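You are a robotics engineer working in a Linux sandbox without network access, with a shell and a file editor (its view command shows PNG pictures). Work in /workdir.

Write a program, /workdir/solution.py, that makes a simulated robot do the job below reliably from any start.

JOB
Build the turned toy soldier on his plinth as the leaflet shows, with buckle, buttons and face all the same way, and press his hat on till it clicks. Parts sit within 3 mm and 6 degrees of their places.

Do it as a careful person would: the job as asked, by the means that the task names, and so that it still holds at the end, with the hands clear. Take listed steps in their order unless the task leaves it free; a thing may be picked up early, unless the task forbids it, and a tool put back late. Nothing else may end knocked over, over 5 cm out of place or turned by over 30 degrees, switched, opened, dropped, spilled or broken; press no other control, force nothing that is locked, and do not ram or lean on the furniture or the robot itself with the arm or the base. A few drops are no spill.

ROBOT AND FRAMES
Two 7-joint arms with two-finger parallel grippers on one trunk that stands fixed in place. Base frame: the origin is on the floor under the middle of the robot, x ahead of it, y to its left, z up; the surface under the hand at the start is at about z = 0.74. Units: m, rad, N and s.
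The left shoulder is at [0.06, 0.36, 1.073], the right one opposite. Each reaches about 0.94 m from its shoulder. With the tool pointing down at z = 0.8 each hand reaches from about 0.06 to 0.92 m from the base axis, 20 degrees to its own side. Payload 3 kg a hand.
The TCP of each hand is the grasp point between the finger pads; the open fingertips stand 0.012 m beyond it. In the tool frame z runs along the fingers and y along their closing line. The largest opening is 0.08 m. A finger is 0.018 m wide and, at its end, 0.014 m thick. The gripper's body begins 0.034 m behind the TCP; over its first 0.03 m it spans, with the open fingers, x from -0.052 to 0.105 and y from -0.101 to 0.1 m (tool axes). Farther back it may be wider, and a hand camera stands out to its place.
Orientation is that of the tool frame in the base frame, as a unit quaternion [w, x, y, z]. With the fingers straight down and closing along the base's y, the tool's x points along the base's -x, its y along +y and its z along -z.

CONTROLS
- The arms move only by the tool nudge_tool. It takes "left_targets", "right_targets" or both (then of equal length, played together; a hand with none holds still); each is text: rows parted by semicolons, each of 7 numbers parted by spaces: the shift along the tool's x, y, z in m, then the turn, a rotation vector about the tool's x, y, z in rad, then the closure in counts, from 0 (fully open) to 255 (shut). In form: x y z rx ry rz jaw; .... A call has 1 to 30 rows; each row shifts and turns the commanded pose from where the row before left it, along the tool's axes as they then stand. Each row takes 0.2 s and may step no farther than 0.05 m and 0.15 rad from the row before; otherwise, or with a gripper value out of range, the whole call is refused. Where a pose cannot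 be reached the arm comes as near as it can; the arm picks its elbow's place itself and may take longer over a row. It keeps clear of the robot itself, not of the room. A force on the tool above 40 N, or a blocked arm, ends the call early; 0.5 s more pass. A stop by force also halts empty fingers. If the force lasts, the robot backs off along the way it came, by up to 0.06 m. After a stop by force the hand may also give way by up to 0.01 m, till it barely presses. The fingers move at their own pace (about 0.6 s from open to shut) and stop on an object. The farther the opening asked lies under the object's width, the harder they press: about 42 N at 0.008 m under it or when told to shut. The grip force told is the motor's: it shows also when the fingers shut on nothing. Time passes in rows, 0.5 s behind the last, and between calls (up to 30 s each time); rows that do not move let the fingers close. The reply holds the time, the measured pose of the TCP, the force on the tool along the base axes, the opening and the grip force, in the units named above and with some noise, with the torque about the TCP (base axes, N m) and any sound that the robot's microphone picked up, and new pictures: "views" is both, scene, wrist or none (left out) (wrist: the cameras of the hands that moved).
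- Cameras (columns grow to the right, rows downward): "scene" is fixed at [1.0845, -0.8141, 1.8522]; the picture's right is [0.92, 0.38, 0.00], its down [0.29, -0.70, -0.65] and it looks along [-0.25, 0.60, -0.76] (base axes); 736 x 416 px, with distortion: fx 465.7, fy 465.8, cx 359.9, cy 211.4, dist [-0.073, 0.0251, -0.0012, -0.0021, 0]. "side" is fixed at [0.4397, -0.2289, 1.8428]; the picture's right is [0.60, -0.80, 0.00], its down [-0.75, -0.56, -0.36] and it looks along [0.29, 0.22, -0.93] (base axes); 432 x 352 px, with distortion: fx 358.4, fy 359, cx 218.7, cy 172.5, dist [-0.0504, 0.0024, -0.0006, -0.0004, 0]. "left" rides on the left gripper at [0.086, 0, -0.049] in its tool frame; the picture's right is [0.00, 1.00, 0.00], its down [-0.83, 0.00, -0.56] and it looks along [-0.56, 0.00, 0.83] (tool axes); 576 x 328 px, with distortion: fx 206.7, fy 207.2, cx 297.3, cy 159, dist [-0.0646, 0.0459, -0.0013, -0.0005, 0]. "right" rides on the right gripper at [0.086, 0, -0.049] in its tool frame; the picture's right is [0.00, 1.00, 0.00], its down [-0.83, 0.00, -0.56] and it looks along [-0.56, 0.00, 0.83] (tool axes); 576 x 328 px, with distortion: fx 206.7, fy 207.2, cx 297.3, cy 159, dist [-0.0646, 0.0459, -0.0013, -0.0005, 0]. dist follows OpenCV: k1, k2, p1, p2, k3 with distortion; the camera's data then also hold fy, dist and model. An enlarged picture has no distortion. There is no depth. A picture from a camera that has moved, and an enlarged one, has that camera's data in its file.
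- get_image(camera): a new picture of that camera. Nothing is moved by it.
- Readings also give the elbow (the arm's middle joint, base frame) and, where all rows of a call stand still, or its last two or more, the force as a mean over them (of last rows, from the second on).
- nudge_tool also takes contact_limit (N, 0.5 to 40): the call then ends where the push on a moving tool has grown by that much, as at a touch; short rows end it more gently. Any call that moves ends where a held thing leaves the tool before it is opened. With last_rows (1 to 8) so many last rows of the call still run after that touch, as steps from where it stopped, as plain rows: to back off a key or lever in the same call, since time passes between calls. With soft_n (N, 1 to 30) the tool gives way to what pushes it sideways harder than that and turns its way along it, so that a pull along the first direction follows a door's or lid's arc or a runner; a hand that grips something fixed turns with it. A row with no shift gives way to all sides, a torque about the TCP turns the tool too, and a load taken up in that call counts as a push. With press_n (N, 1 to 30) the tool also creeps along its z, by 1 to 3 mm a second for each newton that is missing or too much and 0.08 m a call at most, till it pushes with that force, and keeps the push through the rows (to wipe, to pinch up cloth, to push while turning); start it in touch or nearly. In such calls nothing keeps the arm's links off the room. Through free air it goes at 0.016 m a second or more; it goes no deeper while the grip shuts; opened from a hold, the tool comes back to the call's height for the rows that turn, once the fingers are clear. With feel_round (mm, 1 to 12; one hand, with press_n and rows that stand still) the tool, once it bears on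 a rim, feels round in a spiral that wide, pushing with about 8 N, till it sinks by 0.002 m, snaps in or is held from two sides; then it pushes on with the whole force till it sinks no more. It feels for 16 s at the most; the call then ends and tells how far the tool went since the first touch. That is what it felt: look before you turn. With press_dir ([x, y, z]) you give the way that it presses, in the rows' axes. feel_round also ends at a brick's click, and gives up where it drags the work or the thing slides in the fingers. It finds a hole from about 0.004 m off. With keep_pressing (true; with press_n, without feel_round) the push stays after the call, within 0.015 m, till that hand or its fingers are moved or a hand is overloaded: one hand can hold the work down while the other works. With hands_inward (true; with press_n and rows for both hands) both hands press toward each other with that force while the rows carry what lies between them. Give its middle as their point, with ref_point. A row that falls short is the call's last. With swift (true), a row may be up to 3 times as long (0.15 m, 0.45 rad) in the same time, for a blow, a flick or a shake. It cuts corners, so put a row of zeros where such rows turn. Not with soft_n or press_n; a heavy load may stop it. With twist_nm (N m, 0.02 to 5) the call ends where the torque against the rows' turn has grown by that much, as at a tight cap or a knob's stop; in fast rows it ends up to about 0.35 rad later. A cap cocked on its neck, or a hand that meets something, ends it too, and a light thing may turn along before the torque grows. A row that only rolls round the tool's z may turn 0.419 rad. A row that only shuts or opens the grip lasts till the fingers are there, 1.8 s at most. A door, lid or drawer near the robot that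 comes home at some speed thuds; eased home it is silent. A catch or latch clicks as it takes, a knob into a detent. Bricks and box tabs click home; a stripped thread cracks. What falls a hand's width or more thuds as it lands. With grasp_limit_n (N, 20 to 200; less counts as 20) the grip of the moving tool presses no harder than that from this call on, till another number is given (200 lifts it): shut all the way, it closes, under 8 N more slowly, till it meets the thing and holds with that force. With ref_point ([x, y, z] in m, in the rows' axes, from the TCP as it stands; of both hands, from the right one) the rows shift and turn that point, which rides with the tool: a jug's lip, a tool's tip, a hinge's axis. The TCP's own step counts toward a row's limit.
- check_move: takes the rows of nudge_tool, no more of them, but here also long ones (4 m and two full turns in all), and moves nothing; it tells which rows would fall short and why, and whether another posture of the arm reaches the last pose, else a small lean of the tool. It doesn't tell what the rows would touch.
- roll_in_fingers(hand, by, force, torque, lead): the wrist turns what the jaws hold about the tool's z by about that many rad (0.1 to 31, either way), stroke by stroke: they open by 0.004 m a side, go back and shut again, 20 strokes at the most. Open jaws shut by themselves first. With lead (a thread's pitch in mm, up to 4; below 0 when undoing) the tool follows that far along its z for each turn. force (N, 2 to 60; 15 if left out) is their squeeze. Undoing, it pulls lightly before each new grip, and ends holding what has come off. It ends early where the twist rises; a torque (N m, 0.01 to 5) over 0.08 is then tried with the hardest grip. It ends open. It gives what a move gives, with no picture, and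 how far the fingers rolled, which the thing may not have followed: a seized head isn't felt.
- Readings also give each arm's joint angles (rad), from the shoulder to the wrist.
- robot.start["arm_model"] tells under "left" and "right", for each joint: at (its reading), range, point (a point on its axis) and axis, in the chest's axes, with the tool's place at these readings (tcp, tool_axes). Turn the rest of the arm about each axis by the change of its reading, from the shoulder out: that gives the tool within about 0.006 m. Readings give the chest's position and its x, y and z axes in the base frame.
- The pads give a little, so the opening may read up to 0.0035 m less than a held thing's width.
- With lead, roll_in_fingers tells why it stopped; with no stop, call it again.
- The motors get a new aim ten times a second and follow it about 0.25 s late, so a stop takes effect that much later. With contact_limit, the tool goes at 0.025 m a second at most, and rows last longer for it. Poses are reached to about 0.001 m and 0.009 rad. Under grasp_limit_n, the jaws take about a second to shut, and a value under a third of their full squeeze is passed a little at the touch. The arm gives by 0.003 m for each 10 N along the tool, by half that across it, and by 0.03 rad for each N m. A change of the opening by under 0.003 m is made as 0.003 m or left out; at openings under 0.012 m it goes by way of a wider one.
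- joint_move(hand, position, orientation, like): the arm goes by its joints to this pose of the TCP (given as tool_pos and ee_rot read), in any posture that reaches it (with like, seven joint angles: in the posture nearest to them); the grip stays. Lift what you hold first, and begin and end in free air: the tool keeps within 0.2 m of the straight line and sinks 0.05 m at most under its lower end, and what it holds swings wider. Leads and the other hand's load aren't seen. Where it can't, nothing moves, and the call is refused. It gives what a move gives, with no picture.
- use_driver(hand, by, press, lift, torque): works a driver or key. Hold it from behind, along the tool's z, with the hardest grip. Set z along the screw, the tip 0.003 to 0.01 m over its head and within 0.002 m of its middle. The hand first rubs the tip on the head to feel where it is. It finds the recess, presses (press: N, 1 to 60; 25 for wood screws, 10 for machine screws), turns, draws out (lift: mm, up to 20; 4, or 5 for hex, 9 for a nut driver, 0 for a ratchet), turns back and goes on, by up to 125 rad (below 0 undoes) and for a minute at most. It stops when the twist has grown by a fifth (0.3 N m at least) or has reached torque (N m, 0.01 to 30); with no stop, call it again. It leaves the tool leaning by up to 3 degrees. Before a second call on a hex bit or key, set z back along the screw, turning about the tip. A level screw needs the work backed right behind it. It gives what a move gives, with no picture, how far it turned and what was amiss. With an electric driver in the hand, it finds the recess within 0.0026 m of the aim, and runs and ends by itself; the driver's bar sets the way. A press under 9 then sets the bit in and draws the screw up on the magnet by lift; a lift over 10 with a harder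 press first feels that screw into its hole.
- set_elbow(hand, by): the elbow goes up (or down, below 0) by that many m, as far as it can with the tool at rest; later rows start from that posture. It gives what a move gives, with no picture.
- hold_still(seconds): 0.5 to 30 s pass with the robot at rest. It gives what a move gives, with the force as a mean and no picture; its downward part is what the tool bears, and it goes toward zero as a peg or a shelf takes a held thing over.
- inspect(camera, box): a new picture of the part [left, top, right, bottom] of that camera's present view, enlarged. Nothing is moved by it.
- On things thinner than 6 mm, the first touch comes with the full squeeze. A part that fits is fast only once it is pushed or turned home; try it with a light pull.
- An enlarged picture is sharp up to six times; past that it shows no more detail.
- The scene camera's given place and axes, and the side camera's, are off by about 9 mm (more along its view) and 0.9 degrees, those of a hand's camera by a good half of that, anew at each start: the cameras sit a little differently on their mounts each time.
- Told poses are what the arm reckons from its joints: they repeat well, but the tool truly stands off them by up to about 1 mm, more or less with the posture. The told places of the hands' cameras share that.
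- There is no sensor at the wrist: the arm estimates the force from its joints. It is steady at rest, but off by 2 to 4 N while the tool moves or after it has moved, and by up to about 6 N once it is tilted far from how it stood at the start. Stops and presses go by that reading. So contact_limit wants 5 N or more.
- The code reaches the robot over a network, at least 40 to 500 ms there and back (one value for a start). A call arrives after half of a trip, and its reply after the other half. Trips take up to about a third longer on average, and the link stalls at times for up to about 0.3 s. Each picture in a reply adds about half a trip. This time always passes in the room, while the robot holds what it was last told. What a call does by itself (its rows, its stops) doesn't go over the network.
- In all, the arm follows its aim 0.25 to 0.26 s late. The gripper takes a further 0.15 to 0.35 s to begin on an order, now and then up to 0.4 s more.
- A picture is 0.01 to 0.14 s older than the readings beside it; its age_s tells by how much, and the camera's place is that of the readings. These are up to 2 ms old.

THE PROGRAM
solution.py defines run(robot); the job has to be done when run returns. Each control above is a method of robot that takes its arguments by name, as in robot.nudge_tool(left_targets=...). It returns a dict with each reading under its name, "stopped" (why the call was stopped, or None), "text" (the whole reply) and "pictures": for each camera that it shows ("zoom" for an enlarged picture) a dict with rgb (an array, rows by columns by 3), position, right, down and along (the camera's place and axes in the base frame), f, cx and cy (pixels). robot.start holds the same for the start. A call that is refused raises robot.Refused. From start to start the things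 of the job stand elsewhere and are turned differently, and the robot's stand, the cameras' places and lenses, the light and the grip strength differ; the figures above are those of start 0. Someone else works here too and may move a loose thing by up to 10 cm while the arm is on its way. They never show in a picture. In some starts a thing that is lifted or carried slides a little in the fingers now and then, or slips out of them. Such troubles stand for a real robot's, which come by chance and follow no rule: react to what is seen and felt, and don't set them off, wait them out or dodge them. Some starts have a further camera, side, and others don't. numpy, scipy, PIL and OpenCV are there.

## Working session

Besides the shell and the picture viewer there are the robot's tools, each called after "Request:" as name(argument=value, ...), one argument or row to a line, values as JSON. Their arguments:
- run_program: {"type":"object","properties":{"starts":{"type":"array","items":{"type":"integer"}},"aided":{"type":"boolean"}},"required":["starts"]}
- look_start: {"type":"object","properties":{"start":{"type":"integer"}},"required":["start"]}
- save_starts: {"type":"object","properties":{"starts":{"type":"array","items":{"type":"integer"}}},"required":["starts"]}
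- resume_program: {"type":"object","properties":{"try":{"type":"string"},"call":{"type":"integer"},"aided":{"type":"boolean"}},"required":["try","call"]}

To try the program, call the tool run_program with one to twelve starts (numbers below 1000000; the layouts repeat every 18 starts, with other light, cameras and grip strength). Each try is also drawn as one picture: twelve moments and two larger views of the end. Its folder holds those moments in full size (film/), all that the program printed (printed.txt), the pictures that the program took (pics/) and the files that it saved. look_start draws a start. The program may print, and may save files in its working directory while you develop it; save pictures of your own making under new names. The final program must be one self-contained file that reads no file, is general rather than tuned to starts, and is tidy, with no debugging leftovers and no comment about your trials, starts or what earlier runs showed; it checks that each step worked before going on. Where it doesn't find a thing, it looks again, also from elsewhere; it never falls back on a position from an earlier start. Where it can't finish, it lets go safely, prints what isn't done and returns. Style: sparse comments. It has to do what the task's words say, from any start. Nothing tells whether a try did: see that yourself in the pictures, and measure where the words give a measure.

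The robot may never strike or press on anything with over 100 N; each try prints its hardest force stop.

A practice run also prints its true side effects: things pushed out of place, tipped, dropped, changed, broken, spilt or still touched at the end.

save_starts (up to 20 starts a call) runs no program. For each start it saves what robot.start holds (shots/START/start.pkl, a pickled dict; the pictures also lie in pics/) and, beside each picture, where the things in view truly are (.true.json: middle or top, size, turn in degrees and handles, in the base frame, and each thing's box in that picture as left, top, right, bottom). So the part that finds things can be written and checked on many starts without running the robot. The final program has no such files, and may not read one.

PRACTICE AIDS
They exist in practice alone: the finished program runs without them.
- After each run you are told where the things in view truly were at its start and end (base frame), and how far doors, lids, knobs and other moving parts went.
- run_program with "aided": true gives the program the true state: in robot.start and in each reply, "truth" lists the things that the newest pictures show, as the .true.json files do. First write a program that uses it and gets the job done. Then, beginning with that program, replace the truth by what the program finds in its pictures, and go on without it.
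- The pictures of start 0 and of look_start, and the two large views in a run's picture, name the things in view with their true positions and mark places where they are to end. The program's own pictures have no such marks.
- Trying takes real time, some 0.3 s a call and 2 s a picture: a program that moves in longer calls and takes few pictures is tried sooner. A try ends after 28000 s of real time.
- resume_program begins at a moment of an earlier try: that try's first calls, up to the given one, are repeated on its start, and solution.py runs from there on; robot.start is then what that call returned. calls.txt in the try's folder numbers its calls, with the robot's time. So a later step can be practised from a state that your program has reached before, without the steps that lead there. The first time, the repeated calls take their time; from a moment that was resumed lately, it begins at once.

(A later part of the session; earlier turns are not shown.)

```bash
cd /workdir; ls; wc -l src/*.py dbg.py; cat mk.sh; cat src/a_geom.py src/b_const.py
```

```text
F1.pkl
P1.pkl
S1.pkl
__pycache__
ba.py
base.py
dbg.py
dev.py
f0.py
f1.py
fs.py
ft.py
ident0.py
ident1.py
k0.py
mk.sh
mont.py
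mounts.pkl
ortho.py
pd.py
pics
pm.py
pm2.py
pt.py
runs
shapes0.py
shots
show1.py
solution.py
src
start0
t1.py
t2.py
tab.py
v
  211 src/a_geom.py
  108 src/b_const.py
  235 src/c_vision.py
   48 src/d_kin.py
  104 src/e1_room.py
  213 src/e2_find.py
  239 src/f_hand.py
  241 src/g_plan.py
  307 src/h_job.py
   69 dbg.py
 1775 total
#!/bin/bash
cd /workdir; for f in src/*.py; do cat $f; echo; echo; done > solution.py; [ "$1" = final ] || cat dbg.py >> solution.py; python3 -m py_compile solution.py
import itertools
from dataclasses import dataclass, field
from functools import cached_property, lru_cache

import cv2
import numpy as np
from scipy.optimize import linear_sum_assignment
from scipy.spatial.transform import Rotation

MM = 0.001
DEG = np.pi / 180
UP = np.array([0.0, 0.0, 1.0])


# ---------------------------------------------------------------- poses

def unit(v):
    return v / np.maximum(np.linalg.norm(v, axis=-1, keepdims=True), 1e-12)


def rot(vec):
    return Rotation.from_rotvec(vec).as_matrix()


def rotvec(R):
    return Rotation.from_matrix(R).as_rotvec()


def rot_x(a):
    return rot([a, 0, 0])


def rot_y(a):
    return rot([0, a, 0])


def rot_z(a):
    return rot([0, 0, a])


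def squared(M):
    u, _, v = np.linalg.svd(M)
    return u @ v


def pose(p=(0, 0, 0), R=None):
    T = np.eye(4)
    T[:3, 3] = p
    if R is not None:
        T[:3, :3] = R
    return T


def inv(T):
    return pose(-T[:3, :3].T @ T[:3, 3], T[:3, :3].T)


def apply(T, points):
    return np.asarray(points) @ T[:3, :3].T + T[:3, 3]


def shifted(T, by):
    return pose(T[:3, 3] + by, T[:3, :3])


def heading(v):
    return np.arctan2(v[1], v[0])


def wrap(a):
    return (a + np.pi) % (2 * np.pi) - np.pi


def angle_between(a, b):
    return np.arccos(np.clip(unit(a) @ unit(b), -1, 1))


def swing(a, b):
    """The shortest turn that takes direction a to direction b."""
    axis = np.cross(a, b)
    if np.linalg.norm(axis) < 1e-9:
        axis = np.cross(a, [0.6, 0.8, 0.1])
    return rot(unit(axis) * angle_between(a, b))


# ---------------------------------------------------------------- shapes

WOOD, MAT, RED, BLUE, GOLD, WHITE, BLACK, SKIN, DOWEL, BROWN, STEEL = range(11)


class Solid:
    """A profile of (radius, height, paint) in mm, swept round a point, a line or a rectangle."""

    def __init__(self, profile, at=(0, 0, 0), core=(0, 0), sides=48, turn=None):
        profile = np.array(profile, float)
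        self.r, self.z = profile[:, 0] * MM, profile[:, 1] * MM
        self.paint = profile[:, 2].astype(int)
        self.core = np.array(core) * MM
        self.frame = pose(np.array(at) * MM, turn)
        self.sides = sides

    def distance(self, points):
        p = (points - self.frame[:3, 3]) @ self.frame[:3, :3]
        dx, dy, z = abs(p[..., 0]) - self.core[0], abs(p[..., 1]) - self.core[1], p[..., 2]
        out = np.hypot(np.maximum(dx, 0), np.maximum(dy, 0)) + np.minimum(np.maximum(dx, dy), 0)
        out -= np.interp(z, self.z, self.r)
        up = np.maximum(self.z[0] - z, z - self.z[-1])
        return np.hypot(np.maximum(out, 0), np.maximum(up, 0)) + np.minimum(np.maximum(out, up), 0)

    def mesh(self):
        """Edges (ends, the normals of the faces beside them, crispness) and spots on the faces."""
        a = (np.arange(self.sides) + 0.5) * 2 * np.pi / self.sides
        round_ = np.c_[np.cos(a), np.sin(a)] * (1 + np.pi ** 2 / 3 / self.sides ** 2)
        outline = self.r[:, None, None] * round_ + np.sign(round_) * self.core
        v = np.dstack([outline, np.repeat(self.z[:, None], self.sides, 1)])
        w = np.roll(v, -1, 1)
        walls = unit(np.cross(w[1:] - v[:-1], v[1:] - w[:-1]))
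        cap = np.tile(UP, (1, self.sides, 1))
        faces = np.concatenate([-cap, walls, cap])
        paint = np.r_[self.paint[0], self.paint]
        rings = (v, w, faces[:-1], faces[1:], np.repeat((paint[:-1] != paint[1:])[:, None], self.sides, 1))
        seams = (v[:-1], v[1:], np.roll(walls, 1, 1), walls, np.zeros(walls.shape[:2], bool))
        p, q, n, m = (np.concatenate([x, y]).reshape(-1, 3) for x, y in zip(rings[:4], seams[:4]))
        painted = np.concatenate([rings[4], seams[4]]).ravel()
        crisp = np.where(painted, 1.0, 0.5 * ((n * m).sum(1) < 0.82))

        spots = []
        for k in range(len(self.z) - 1):
            rows = max(1, int(np.hypot(self.z[k + 1] - self.z[k], self.r[k + 1] - self.r[k]) / 0.004))
            for s in (np.arange(rows) + 0.5) / rows:
                for t in (0.5,) if self.sides > 4 and not self.core.any() else np.linspace(0.05, 0.95, 9):
                    mix = [v[j] * (1 - t) + w[j] * t for j in (k, k + 1)]
                    area = np.linalg.norm(np.cross(w[k + 1] - v[k], v[k + 1] - w[k]), axis=1) / 2 / rows
                    area = area if self.sides > 4 and not self.core.any() else area / 9
                    spots.append(np.c_[mix[0] * (1 - s) + mix[1] * s, walls[k], area, 0 * area + self.paint[k]])
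        half = self.core + self.r.max()
        step = max(0.002, np.sqrt(half[0] * half[1]) / 7)
        grid = np.array([(x, y, 0) for x in np.arange(step / 2 - half[0], half[0], step)
                         for y in np.arange(step / 2 - half[1], half[1], step)]).reshape(-1, 3)
        for k, way in ((0, -1), (-1, 1)):
            gap = np.linalg.norm(np.maximum(abs(grid[:, :2]) - self.core, 0), axis=1)
            g = grid[gap <= self.r[k]] + self.z[k] * UP
            spots.append(np.c_[g, np.tile([0, 0, way, step ** 2, self.paint[k]], (len(g), 1))])
        spots = np.concatenate(spots)
        R = self.frame[:3, :3].T
        spots[:, :3], spots[:, 3:6] = apply(self.frame, spots[:, :3]), spots[:, 3:6] @ R
        return np.c_[apply(self.frame, p), apply(self.frame, q), n @ R, m @ R, crisp], spots


def box(low, high, paint):
    low, high = np.array(low, float), np.array(high, float)
    mid = (low + high) / 2
    return Solid([(0.01, low[2], paint), (0.01, high[2], paint)], (*mid[:2], 0), (high - mid)[:2], sides=4)


def ball(at, r, paint):
    a = np.linspace(0.1, np.pi - 0.1, 9)
    return Solid([(r * np.sin(t), -r * np.cos(t), paint) for t in a], at, sides=16)


def peg(x, y, r, z0, z1, chamfer=1.0):
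    return Solid([(r, z0, DOWEL), (r, z1 - chamfer, DOWEL), (r - chamfer, z1, DOWEL)], (x, y, 0), sides=24)


def turned(paint, *profile, **options):
    """A solid from (radius, height) pairs; a third entry changes the paint from there on."""
    rows = []
    for r, z, *new in profile:
        paint = new[0] if new else paint
        rows.append((r, z, paint))
    return Solid(rows, **options)


def hole(x, y, z, r):
    return [((x, y, z), (0, 0, 1), r, None), ((x, y, 0), (0, 0, -1), r, None)]


def daub(x, y, z, r, paint):
    return (x, y, z), unit(np.array([x, y, 0.0])), r, paint


class Shape:
    """Solids, and round marks on them as (middle, normal, radius, paint), in mm."""

    def __init__(self, solids, marks=()):
        self.solids = solids
        edges, spots = map(list, zip(*(s.mesh() for s in solids)))
        spots = np.concatenate(spots)
        spots = spots[self.distance(spots[:, :3] + spots[:, 3:6] * 0.3 * MM) > 0]
        a = np.linspace(0, 2 * np.pi, 25)
        for middle, normal, r, paint in marks:
            ring = (middle + r * np.c_[np.cos(a), np.sin(a), 0 * a] @ swing(UP, np.array(normal)).T) * MM
            edges.append(np.c_[ring[:-1], ring[1:], np.tile([*normal, *normal, 1], (24, 1))])
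            spots = spots[np.linalg.norm(spots[:, :3] / MM - middle, axis=1) > r + 0.5]
            if paint is not None:
                spots = np.r_[spots, [np.r_[np.array(middle) * MM, normal, np.pi * (r * MM) ** 2, paint]]]
        self.edges, self.spots = np.concatenate(edges), spots
        ends = self.edges[:, :3]
        self.middle = (ends.min(0) + ends.max(0)) / 2
        self.size = np.linalg.norm(ends - self.middle, axis=1).max()
        self.height = ends[:, 2].max()

    @cached_property
    def corners(self):
        """Points a few millimetres apart along the sharp edges."""
        sharp = self.edges[self.edges[:, 12] > 0]
        points = np.concatenate([np.linspace(e[:3], e[3:6], int(np.linalg.norm(e[3:6] - e[:3]) / 0.005) + 1) for e in sharp])
        return points[np.unique(np.round(points / 0.004), axis=0, return_index=True)[1]]

    def distance(self, points):
        return np.min([s.distance(points) for s in self.solids], axis=0)
# ---------------------------------------------------------------- the toy and its surroundings

# A part's frame has its origin in the middle of its underside; the soldier faces along -y.
SIDES = (1, -1)
BRAIDS = ((22.8, 8.8), (23.7, 18.6), (24.1, 28.4))
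SHAPES = {
    "plinth": Shape([turned(BROWN, (54.8, 0), (54.9, 8.3), (52.6, 10.2), (50.5, 15.3), (45.7, 21.3))]
                    + [peg(13.5 * s, 0, 4, 21.3, 93.8) for s in SIDES]),
    "boot": Shape([turned(BLACK, (11.3, 0), (12.1, 0.6), (12.1, 6.1), (10.4, 10.4), (11, 21.7, GOLD), (12.2, 22),
                          (12.2, 25.5), (11.5, 26.1, BLACK), (11.49, 26.11))], hole(0, 0, 26.1, 5.4)),
    "leg": Shape([turned(WHITE, (9.75, 0), (10.4, 0.6), (11.25, 10.3), (11.45, 20.7), (10.45, 33.4), (9.8, 34))],
                 hole(0, 0, 34, 5.4)),
    "skirt": Shape([turned(GOLD, (27.9, 0), (27.95, 2.6, RED), (28, 7.8), (24.05, 17.7))]
                   + [peg(0, 12 * s, 3, 17.7, 38.7) for s in SIDES], hole(13.5, 0, 17.7, 4.4) + hole(-13.5, 0, 17.7, 4.4)),
    "belt": Shape([turned(BLACK, (23.5, 0), (24.35, 0.7), (24.45, 8.2), (23.65, 9)), box((-7, -25.7, 0.7), (7, -23.4, 8.3), GOLD)],
                  hole(0, 12, 9, 3.4) + hole(0, -12, 9, 3.4)),
    "chest": Shape([turned(RED, (23.4, 0), (24.5, 7.9), (25.7, 20), (26.1, 31.7), (25.6, 37.3), (22.7, 41.6))]
                   + [peg(12 * s, 0, 3, 41.6, 50.2) for s in SIDES]
                   + [ball((9.6 * s, -y, z), 2.4, GOLD) for s in SIDES for y, z in BRAIDS]
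                   + [box((-8, -y - 2.2, z - 1.1), (8, -y + 1, z + 1.1), WHITE) for y, z in BRAIDS]),
    "yoke": Shape([turned(BLUE, (13.9, 0), (14, 9), core=(34.7, 0)), peg(0, 0, 4, 9, 23, 1.2)],
                  [mark for s in SIDES for mark in hole(12 * s, 0, 9, 3.35) + hole(36.5 * s, 0, 9, 6.8)]),
    "arm": Shape([turned(WHITE, (6.35, 10.3), (6.35, 15.9, RED), (6.35, 59.7), sides=32),
                  turned(GOLD, (10.45, 59.7), (10.45, 68.1), (7.2, 72.2), sides=32), ball((0, 0, 5.8), 5.85, SKIN)]),
    "head": Shape([turned(GOLD, (16.9, 0), (17, 3.4, SKIN), (19, 6.9), (19.6, 18), (18.85, 33.4)), peg(0, 0, 4, 33.4, 49.4, 1.2),
                   turned(SKIN, (2.8, 18.5), (2.3, 22.3), (1.2, 23.6), at=(0, 0, 20.5), sides=16, turn=rot_x(np.pi / 2))],
                  [mark for s in SIDES for mark in (daub(6.4 * s, -18.5, 24.3, 2.7, WHITE), daub(6.4 * s, -18.6, 24.3, 1.6, BLACK),
                                                    daub(11 * s, -16.4, 18, 3, RED))]),
    "brim": Shape([turned(BLACK, (25.15, 0), (25.9, 0.8), (25.9, 3.9), (24.9, 4.9))], hole(0, 0, 4.9, 5.4)),
    "hat": Shape([turned(GOLD, (19.1, 0), (19.1, 5.6), (18.7, 5.95, BLUE), (21.2, 32.6), (20.4, 33.4))], hole(0, 0, 33.4, 4.2)),
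    "plume": Shape([turned(WHITE, (5.5, 14.5), (7.85, 20.6), (7.9, 28), (5.9, 34.3), (3.2, 37.2), (1.8, 38.5), sides=24),
                    turned(GOLD, (5.8, 11.4), (5.8, 14.5), sides=24), turned(DOWEL, (2.1, 0), (3, 0.6), (3, 11.4), sides=16)]),
    "body board": Shape([box((-130, -125, 0), (130, 125, 8.2), WOOD), box((-127, -122, 8.2), (127, 122, 9), MAT)]),
    "head board": Shape([box((-140, -135, 0), (140, 135, 8.2), WOOD), box((-137, -132, 8.2), (137, 132, 9), MAT),
                         box((82, -11, 9), (114, 109, 37), DOWEL), box((84, -88, 9), (112, -60, 21), DOWEL),
                         turned(DOWEL, (15, 9), (15, 16.5), at=(-75, -85, 0), sides=24)]),
    "leaflet": Shape([turned(WHITE, (0.01, -3), (0.01, 0), at=(84, 0, 124), core=(150, 212), sides=4, turn=rot_y(-56 * DEG))]),
}


@dataclass
class Kind:
    paint: int
    fold: int  # in how many turns about its axis it looks the same; 0 for all
    bands: list  # from and to which height the fingers may take it, and its width there; the first is for building
    tilts: tuple = (0,)  # at rest, in degrees
    fallen: tuple = ()


KINDS = {
    "plinth": Kind(BROWN, 2, []),
    "boot": Kind(BLACK, 0, [(19, 25.5, 24.4)], (0, 90), (180,)),
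    "leg": Kind(WHITE, 0, [(13, 27, 22.9)], (0, 90)),
    "skirt": Kind(RED, 2, [(0.3, 7.8, 56)], fallen=(115, 150, 180)),
    "belt": Kind(BLACK, 1, [(0.7, 8.2, 48.9)]),
    "chest": Kind(RED, 1, [(22, 37, 52.2)], fallen=(90, 165)),
    "yoke": Kind(BLUE, 2, [(12.5, 21.8, 8)], fallen=(90, 140)),
    "arm": Kind(RED, 0, [(59.7, 68.1, 20.9), (38, 50, 12.7), (26, 38, 12.7), (14, 26, 12.7)], (85,), (180,)),
    "head": Kind(SKIN, 1, [(11, 28, 39.2)], fallen=(90, 140)),
    "brim": Kind(BLACK, 0, [(0.8, 3.9, 51.8)]),
    "hat": Kind(BLUE, 0, [(26, 32.6, 42.4)], fallen=(86, 180)),
    "plume": Kind(WHITE, 0, [(20.6, 28, 15.8)], (0, 83)),
}
LOOKALIKES = (("plinth",), ("skirt", "chest"), ("yoke", "hat"), ("brim", "belt"), ("head",), ("arm",), ("boot",),
              ("leg", "plume"))


@dataclass
class Step:
    """A part, the part whose pegs or hole guide it, its seat on that part, and the way in to the seat (mm)."""
    kind: str
    guide: str
    seat: tuple
    depth: float


STEPS = ([Step("boot", "plinth", (13.5 * s, 0, 21.3), 72.5) for s in SIDES]
         + [Step("leg", "plinth", (13.5 * s, 0, 47.4), 46.4) for s in SIDES]
         + [Step("skirt", "plinth", (0, 0, 81.4), 12.4), Step("belt", "skirt", (0, 0, 17.7), 21),
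            Step("chest", "skirt", (0, 0, 26.7), 12), Step("yoke", "chest", (0, 0, 41.6), 8.6)]
         + [Step("arm", "yoke", (36.5 * s, 0, -50.7), 59.7) for s in SIDES]
         + [Step("head", "yoke", (0, 0, 9), 14), Step("brim", "head", (0, 0, 33.4), 16),
            Step("hat", "head", (0, 0, 38.3), 11.1), Step("plume", "hat", (0, 0, 22), 11.4)])

TABLE = 0.74
TABLE_FRONT = 0.5
WIDEST = 0.08
CLEARANCE = 0.0012
ELBOW_STRAIGHTEST = 0.52
DOWN = np.diag([-1.0, 1.0, -1.0])
CAMERA_PITCH = 0.598
MOUNT = pose((0.0859, 0, -0.049), rot_y(-CAMERA_PITCH) @ rot_z(np.pi / 2))
SQUEEZE = 35
STATIONS = ((0.58, 1.13, 27, 0.0), (0.66, 1.16, 17, 0.05), (0.52, 1.14, 34, -0.04))
RACK = Shape(SHAPES["head board"].solids[2:4])
FLAT = ("body board", "head board")

# The straight edges of a finger that its camera sees, from the pad's face, in mm.
FINGER_EDGES = np.array([(8.63, 14.42, 7, 8.77, 14.44, -4.5), (8.72, 9.52, 7.5, 8.92, 9.45, -4.5),
                         (7.77, 13, 10.32, 7.28, 1, 10.44), (-8.43, 7, -6.08, -6.97, 1.3, -6.67),
                         (7.5, 8.08, -6.21, -7, 8.09, -6.23), (9.06, 16.08, -6.96, 10.42, 24.22, -21.09),
                         (10.4, 25.39, -23.44, 10.46, 25.38, -29.94)]) * MM

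# For each paint, beside the table's wood: coolness, pinkness and log brightness, then their spreads.
PAINTS = np.array([(0, 0, 0, 0.04, 0.025, 0.4), (0.51, 0.03, -0.3, 0.04, 0.025, 0.35), (-0.65, 1.05, -0.5, 0.3, 0.25, 0.5),
                   (1.15, 0.28, -0.55, 0.3, 0.1, 0.5), (-0.55, -0.5, -0.15, 0.3, 0.22, 0.5), (0.42, 0.09, 0.35, 0.08, 0.035, 0.4),
                   (0.5, 0.14, -0.8, 0.06, 0.04, 0.55), (0.08, 0.1, 0.2, 0.09, 0.035, 0.45), (-0.04, 0, -0.2, 0.12, 0.06, 0.5),
                   (-0.02, 0.15, -0.6, 0.13, 0.04, 0.35)], np.float32)
```

```bash
cd /workdir; cat src/h_job.py dbg.py
```

```text
# ---------------------------------------------------------------- the job

def measure(thing, views, doubt, slack=0.2 * MM, axes=np.eye(3), first=2.0):
    """Fits the thing's outline closely; gives its pose and the share of the outline that was found."""
    reaches = np.array([first, 1.2, 0.8, 0.5, 0.4]) * MM
    return fit([thing.shape] * len(views), thing.T, views, doubt, reaches, slack, axes)


def nudged(thing, views, extent, axes=np.eye(3), step=0.001):
    """The thing, shifted to where its outline agrees best with the views."""
    shifts = lattice(extent, step) @ axes.T
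    score = likeness(thing.shape, thing.T, views, 0.8 * step, shifts, 120)
    return Thing(thing.kind, shifted(thing.T, shifts[(score - 5 * np.linalg.norm(shifts, axis=1)).argmax()]))


class Job:
    def __init__(self, robot):
        self.room = Room()
        self.hands = [Hand(robot, name, self.room) for name in ("left", "right")]
        self.done, self.surveys = 0, 0

    def use(self, hand):
        for other in self.hands:
            if other is not hand:
                other.park()

    def built(self, kind):
        return next(t for t in self.room.things if t.kind == kind and t.built)

    def loose(self):
        return [t for t in self.room.things if t.kind in KINDS and not t.built]

    def seat(self, step):
        return self.built(step.guide).T @ pose(np.array(step.seat) * MM)

    # ---- looking over the table

    def prepare(self):
        for hand, other in zip(self.hands, self.hands[::-1]):
            hand.park()
            other.partner = arm_balls(hand.chain, hand.q[None])[0][0]
        for hand in self.hands:
            self.use(hand)
            self.calibrate(hand)
        tiles, wides = self.scan()
        room = self.room
        room.top = find_top(wides)
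        room.wall = room.top[:, 1].max() - 0.012
        room.things = [find_leaflet(wides)] + find_boards(wides)
        for thing in room.things:
            doubt = [0.01, 0.01, 0.0003, 0.001, 0.001 if thing.kind in FLAT else 0.02, 0.05]
            thing.T = fit([thing.shape] * len(tiles), thing.T, tiles, doubt, np.array([6, 4, 2.5, 1.5]) * MM, 1 * MM)[0]
        self.take_stock(tiles)

    def calibrate(self, hand):
        """Finds how the camera sits on the hand, from its view of the fingers."""
        hand.travel(hand.viewpoint(np.array([0.55, 0.2 * hand.side, 1.05]), 0.0, 0.0, 0.05))
        views, widths = [], []
        for width, sides in ((0.016, (0,)), (WIDEST, SIDES)):
            hand.open_to(width)
            for side in sides:
                views.append(hand.snap(apply(hand.tcp, [0, side * (width / 2 + 0.012), -0.003]), 0.026))
                widths.append(hand.width)
        hand.mount, share = true_mount(views, widths)
        if share < 0.5:
            raise Trouble(f"the {hand.name} camera does not show the fingers well")

    def scan(self):
        """Enlarged and whole pictures of the table, each time from other places."""
        x, z, lean, aside = STATIONS[self.surveys % len(STATIONS)]
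        self.surveys += 1
        tiles, wides = [], []
        for hand in sorted(self.hands, key=lambda h: h.parked):
            self.use(hand)
            hand.open_to(WIDEST)
            for y, columns in ((0.11 + aside, (0,)), (0.33, SIDES)):
                hand.travel(hand.viewpoint(np.array([x, y * hand.side, z]), 0.0, 0.0, lean * DEG))
                wides.append(hand.picture(skip=self.room.things))
                hand.wood = wides[-1].wood = table_tint(wides[-1]) if hand.wood is None else hand.wood
                for column, top in itertools.product(columns, (4, 108)):
                    left = hand.lens["cx"] + 95 * column - 112
                    tiles.append(hand.picture([left, top, left + 224, top + 127], self.room.things))
        return tiles, wides

    def take_stock(self, views):
        """Forgets the parts that are no longer where they were, and looks for all that are missing."""
        room = self.room
        for view in views:
            view.blockers += [(t.shape, t.T) for t in room.things if t.kind == "leaflet"]
        room.things = [t for t in room.things if t not in self.loose() or still_there(t, views)]
        self.find_plinth(views)
        wanted = [step.kind for step in STEPS[self.done:]]
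        for thing in self.loose():
            wanted.remove(thing.kind)
        find_parts(views, room, wanted, fallen=self.surveys > 1)

    def find_plinth(self, views):
        room = self.room
        stack = [t for t in room.things if t.built]
        if stack and still_there(stack[0], views):
            return
        room.things = [t for t in room.things if not t.built]
        missing = ["plinth"]
        find_parts(views, room, missing)
        found = None if missing else room.things.pop()
        room.things += stack
        if found is None:
            raise Trouble("the plinth is not to be seen")
        front = stack[0].T[:3, 1] if stack else np.array([1.0, 0, 0])
        T = pose((*found.T[:2, 3], TABLE), rot_z(heading(found.T[:3, 0]) + np.pi * (found.T[:3, 1] @ front < 0)))
        if stack:
            self.shift_stack(stack[0], T)
        else:
            room.things.append(Thing("plinth", T, found.score, built=True, berth=0.0))

    def shift_stack(self, part, T):
        change = T @ inv(part.T)
        for thing in self.room.things:
            if thing.built:
                thing.T = change @ thing.T

    # ---- taking a part

    def study(self, hand, thing):
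        """Looks closely at a loose part, and at those beside it, from several sides."""
        self.use(hand)
        hand.open_to(WIDEST)
        kind, views = KINDS[thing.kind], []
        others = {t: [] for t in self.loose() if t is not thing and t.berth > 0.001
                  and np.linalg.norm(t.middle - thing.middle) < t.shape.size + thing.shape.size + 0.025}
        for _ in range(3 if kind.fold == 1 or thing.kind == "leg" else 2):
            views.append(hand.look_at(thing, views))
            found = pin_down(thing, views)
            if found.score < 0.25:
                raise Trouble(f"the {thing.kind} is not where it was")
            thing.T, thing.score, thing.berth = found.T, found.score, 0.001
            for other, seen in others.items():
                seen.append(hand.snap(other.middle, other.shape.size + 0.012, [other]))
        for other, seen in others.items():
            found = pin_down(other, seen)
            if found.score > 0.4:
                other.T, other.berth = found.T, 0.001
        for t in (thing, *others):
            sunk = self.room.gap(apply(t.T, t.shape.edges[:, :3]), [u for u in self.room.things if u.kind not in FLAT]).min()
            t.T = shifted(t.T, -sunk * UP * (abs(sunk) < 0.003))

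    def take(self, thing, plan):
        hand = plan.hand
        self.use(hand)
        hand.open_to(plan.opening)
        hand.travel(backed(thing.T @ plan.take, 0.05), plan.postures[0])
        views, size = [], thing.shape.size + 0.006
        for back in (0.05, 0.022, 0.0):
            if back:
                hand.home_in(backed(thing.T @ plan.take, back))
            else:
                self.close_in(hand, thing.T @ plan.take)
            views.append(hand.snap(thing.middle, size, [thing]))
            T, share = measure(thing, views, [0.001] * 3 + [0.01] * 3, 0.1 * MM)
            if min(share, measure(Thing(thing.kind, T), views[-1:], [0.0005] * 3 + [0.005] * 3)[1]) < 0.4:
                raise Trouble(f"the {thing.kind} has moved")
            thing.T = T
        lying = inv(hand.tcp) @ thing.T
        hand.open_to(0.0, grasp_limit_n=SQUEEZE)
        if not -0.005 < hand.width - plan.grips.width < 0.003 + (plan.opening - plan.grips.opening):
            hand.open_to(plan.opening)
            raise Trouble(f"the fingers missed the {thing.kind}")
        self.room.things.remove(thing)
        hand.load = Thing(thing.kind, inv(plan.grip) if plan.rough else centred(lying, plan.grip))
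        hand.move(shifted(hand.aim, 0.008 * UP), step=0.002)
        hand.move(shifted(hand.aim, 0.022 * UP), step=0.008)

    def close_in(self, hand, goal):
        """The last stretch toward a place near the table, with a light touch."""
        way = goal @ pose((0, 0, -0.006))
        stopped = hand.glide(shifted(way, hand.aim[:3, 3] - hand.tcp[:3, 3]), step=0.003, contact_limit=7)
        if not stopped:
            stopped = hand.glide(shifted(hand.aim, goal[:3, 3] - hand.tcp[:3, 3]), step=0.0012, contact_limit=7)
        if stopped and np.linalg.norm(goal[:3, 3] - hand.tcp[:3, 3]) > 0.003:
            raise Trouble(stopped)
        if stopped:
            hand.move(shifted(hand.aim, 0.0005 * UP))

    def check_hold(self, hand, view=None):
        """Measures how the load sits in the fingers, which may have changed."""
        load = hand.load
        view = view or hand.snap(apply(hand.tcp, load.middle), load.shape.size + 0.006, [load])
        axes, held = view.tool[:3, :3], Thing(load.kind, view.tool @ load.T)
        T, share = measure(held, [view], [0.0004, 0.0002, 0.0004, 0.005, 0.012, 0.005], 0.02 * MM, axes, 1.5)
        if share < 0.9 * load.score:
            pivot = view.tool[:3, 3]
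            for pitch in (0, 6, -6, 13, -13, 22, -22):
                guess = Thing(load.kind, turned_about(held.T, pivot, rot(axes[:, 1] * pitch * DEG)))
                guess = nudged(guess, [view], (0.01, 0, 0.01), axes)
                other, more = measure(guess, [view], [0.003, 0.0002, 0.003, 0.01, 0.1, 0.01], 0.02 * MM, axes)
                if more > share + 0.06:
                    T, share = other, more
        if share < 0.35 or hand.width < 0.004:
            raise Trouble(f"the {load.kind} does not sit in the fingers as it should")
        load.T, load.score = inv(view.tool) @ T, share

    # ---- setting a part down

    def let_go(self, hand, opening):
        thing = Thing(hand.load.kind, hand.tcp @ hand.load.T)
        hand.load = None
        hand.open_to(opening)
        self.room.things.append(thing)
        hand.move(backed(hand.aim, 0.012), step=0.003)
        hand.move(backed(hand.aim, 0.038), step=0.01)
        return thing

    def set_down(self, plan):
        hand, end = plan.hand, plan.end @ plan.grip
        hand.travel(shifted(end, 0.03 * UP), plan.postures[1])
        hand.move(shifted(end, 0.012 * UP), step=0.005, contact_limit=8)
        if hand.glide(end, step=0.0015, contact_limit=6):
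            hand.move(shifted(hand.aim, 0.0005 * UP))
        self.let_go(hand, plan.grips.opening)

    def locate_guide(self, hand, step, above):
        """Measures the part that guides the load, from places near the tool's pose above it."""
        guide, views = self.built(step.guide), []
        mouth = self.seat(step)[:3, 3] + step.depth * MM * UP
        for tool in side_views(hand, above, mouth):
            hand.move(tool)
            views.append(hand.snap(mouth - 0.012 * UP, 0.04, [guide]))
        T, share = measure(nudged(guide, views, (0.008, 0.008, 0.002)), views, [0.003, 0.003, 0.001, 0.002, 0.002, 0.04], 0.1 * MM)
        if share < 0.4:
            raise Trouble(f"the {guide.kind} is not where it was")
        self.shift_stack(guide, T)

    def build_in(self, plan, step):
        hand, depth = plan.hand, step.depth * MM
        end = inv(self.seat(step)) @ plan.end
        drop = end[2, 3]

        def tool(height):
            return shifted(self.seat(step) @ end, (height - drop) * UP) @ inv(hand.load.T)

        self.check_hold(hand)
        hand.travel(tool(depth + 0.016), plan.postures[1])
        for _ in range(3):
            self.locate_guide(hand, step, tool(depth + 0.016))
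            hand.move(tool(depth + 0.016), tool(depth + 0.008), step=0.012)
            self.check_hold(hand)
            hand.home_in(tool(depth + 0.002), hand.load.T[:3, 3])
            stopped = hand.glide(shifted(hand.aim, -0.008 * UP), step=0.001, contact_limit=6)
            if not stopped:
                stopped = hand.glide(shifted(hand.aim, (tool(drop) - hand.tcp)[2, 3] * UP), step=0.002, contact_limit=8)
            if not stopped or (hand.tcp - tool(depth))[2, 3] < -0.004:
                break
            hand.move(shifted(hand.aim, 0.006 * UP), tool(depth + 0.016), step=0.005)
        else:
            raise Trouble(f"the {step.kind} does not go in")
        if step.kind == "hat":
            self.press_home(hand, tool(0.0))
        thing = self.let_go(hand, plan.grips.opening)
        thing.T, thing.built, thing.berth = self.seat(step), True, 0.0
        return thing

    def press_home(self, hand, goal):
        for force in (20, 36):
            hand.glide(shifted(hand.aim, (goal[2, 3] - hand.tcp[2, 3] - 0.012) * UP), step=0.001, contact_limit=force)
            if "click" in hand.text:
                break
        hand.move(shifted(hand.aim, 0.0005 * UP))

    def check_seat(self, hand, thing):
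        hand.open_to(WIDEST)
        view = hand.look_at(thing, [], leans=(45, 58))
        T, share = measure(nudged(thing, [view], (0.001, 0.001, 0.006)), [view], [0.001, 0.001, 0.003, 0.02, 0.02, 0.05])
        if share < 0.4 or np.linalg.norm(T[:3, 3] - thing.T[:3, 3]) > 0.003:
            raise Trouble(f"the {thing.kind} does not sit in its place")

    # ---- the steps

    def do_step(self, step):
        plinth = self.built("plinth").middle
        thing = min((t for t in self.loose() if t.kind == step.kind), key=lambda t: t.middle[0], default=None)
        if thing is None:
            raise Trouble(f"no {step.kind} is to be seen")
        near = min(self.hands, key=lambda h: np.linalg.norm(h.chain.shoulder - thing.middle))
        builder = min(self.hands, key=lambda h: max(np.linalg.norm((h.chain.shoulder - plinth)[:2]), 0.78) + 1e-6 * (h is not near))
        self.study(near, thing)
        plan = plan_step(near, thing, step, self.seat(step))
        if builder is not near and (plan is None or plan.cost > 2):
            plan = min(filter(None, (plan, plan_step(builder, thing, step, self.seat(step)))), key=lambda p: p.cost, default=None)
        if plan is None:
            plan = plan_shift(near, thing, builder)
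            if plan is None:
                raise Trouble(f"no way to take the {step.kind}")
            self.take(thing, plan)
            self.set_down(plan)
            return
        self.take(thing, plan)
        self.check_seat(plan.hand, self.build_in(plan, step))
        self.done += 1


def run(robot):
    job = Job(robot)
    job.prepare()
    while job.done < len(STEPS):
        job.do_step(STEPS[job.done])
    for hand in job.hands:
        hand.park()


# ================= development only
import pickle, time, traceback
np.set_printoptions(precision=1, suppress=True, linewidth=200)
LOG = []; VIEWS = []; NOTE = open('log.txt', 'w'); CLOCK = [0.0]
def say(*a):
    print(f'{CLOCK[0]:6.1f}', *a, file=NOTE, flush=True)
def _wrap(owner, name, after=None, before=None):
    f = getattr(owner, name) if isinstance(owner, type) else owner[name]
    def g(*a, **k):
        if before: before(*a, **k)
        r = f(*a, **k)
        if after: after(r, *a, **k)
        return r
    setattr(owner, name, g) if isinstance(owner, type) else owner.__setitem__(name, g)
def _blk(v):
    out = []
    for sh, T in v.blockers:
        n = [k for k, s in SHAPES.items() if s is sh] or (['rack'] if sh is RACK else [round(2e3 * (abs(sh.solids[0].frame[1, 3]) - 0.007))])
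        out.append((n[0], T))
    return out
def _pic(v, h, *a, **k):
    v.n = len(VIEWS); VIEWS.append(dict(jpg=cv2.imencode('.png', v.rgb)[1], f=v.f, c=v.centre, camera=v.camera, tool=v.tool, wood=v.wood, blk=_blk(v), h=h.name, q=h.q, t=CLOCK[0]))
_wrap(Hand, 'picture', _pic)
def _note(r, h, reply):
    CLOCK[0] = reply['clock']
    if r: say('  STOP', h.name, r)
    for line in reply['text'].splitlines():
        if any(w in line.lower() for w in ('click', 'thud', 'sound', 'heard', 'short')) and CLOCK[0] > 0: say('  TEXT', line[:200])
_wrap(Hand, 'note', _note)
def _delta(T, T0, axes=np.eye(3)): return f'd {axes.T @ (T[:3,3]-T0[:3,3])*1e3} r {axes.T @ rotvec(T[:3,:3]@T0[:3,:3].T)/DEG}'
def _meas(r, th, views, doubt, slack=0, axes=np.eye(3), *a):
    LOG.append(('measure', th.kind, [v.n for v in views], th.T, r[0], r[1]))
    say('  measure', len(LOG) - 1, th.kind, [v.n for v in views], f'{r[1]:.2f}', _delta(r[0], th.T, axes))
_wrap(globals(), 'measure', _meas)
def _pin(r, th, views):
    LOG.append(('pin', th.kind, [v.n for v in views], th.T, r.T, r.score))
    say('  pin', len(LOG) - 1, th.kind, [v.n for v in views], f'{r.score:.2f}', *((r.middle * 1e3, f'tilt {angle_between(r.T[:3,2],UP)/DEG:.1f} yaw {heading(r.T[:3,0])/DEG:.1f}') if r.T is not None else ()))
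_wrap(globals(), 'pin_down', _pin)
def _glide(r, h, *goals, **k):
    if 'contact_limit' in k or 'press_n' in k or 'grasp_limit_n' in k or len(goals) == 1 and 'step' not in k:
        say('  glide', k or '', 'tcp', h.tcp[:3, 3] * 1e3, 'miss', _delta(h.tcp, goals[-1]), 'F', h.force, f'w {h.width*1e3:.1f}')
_wrap(Hand, 'glide', _glide)
def _home(r, h, goal, point=np.zeros(3)): say('  homed', (apply(h.tcp, point) - apply(goal, point)) * 1e3, 'F', h.force)
_wrap(Hand, 'home_in', _home)
def _plan(r, h, th, *a):
    say('PLAN', h.name, th.kind, None if r is None else f'cost {r.cost:.2f} rough {r.rough} w {r.grips.width*1e3:.0f} open {r.opening*1e3:.0f} toolz {(th.T@r.take)[:3,2].round(2).tolist()} -> {(r.end@r.grip)[:3,2].round(2).tolist()} end {r.end[:3,3]*1e3}')
_wrap(globals(), 'plan_step', _plan); _wrap(globals(), 'plan_shift', _plan)
for _n in [n for n in vars(Job) if not n.startswith('_') and n not in ('use', 'built', 'loose', 'seat', 'shift_stack')]:
    _wrap(Job, _n, before=lambda *a, _n=_n, **k: say(_n, *[x.kind for x in a if hasattr(x, 'kind')]))
def _stock(r, job, *a):
    say('  wall', job.room.wall, *[f'\n      {t.kind} {t.score:.2f} {t.middle*1e3} tilt {angle_between(t.T[:3,2],UP)/DEG:.0f}' for t in job.room.things if not t.built or t.kind == 'plinth'])
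_wrap(Job, 'take_stock', _stock)
JOB = []
_wrap(Job, '__init__', lambda r, j, robot: JOB.append(j))
def _trouble(self, *a):
    say('TROUBLE', *a); Exception.__init__(self, *a)
Trouble.__init__ = _trouble
_run = run
def run(robot):
    t0 = time.time(); c0 = time.process_time()
    try:
        _run(robot)
    except Exception:
        say(traceback.format_exc()); print(traceback.format_exc()[-300:])
    finally:
        print(f'done {JOB[0].done} clock {CLOCK[0]:.0f} real {time.time()-t0:.0f} cpu {time.process_time()-c0:.0f} views {len(VIEWS)}')
        pickle.dump(dict(log=LOG, views=VIEWS, things=[(t.kind, t.T, t.built, t.berth) for t in JOB[0].room.things], mounts=[h.mount for h in JOB[0].hands]), open('dbg.pkl', 'wb'))
```

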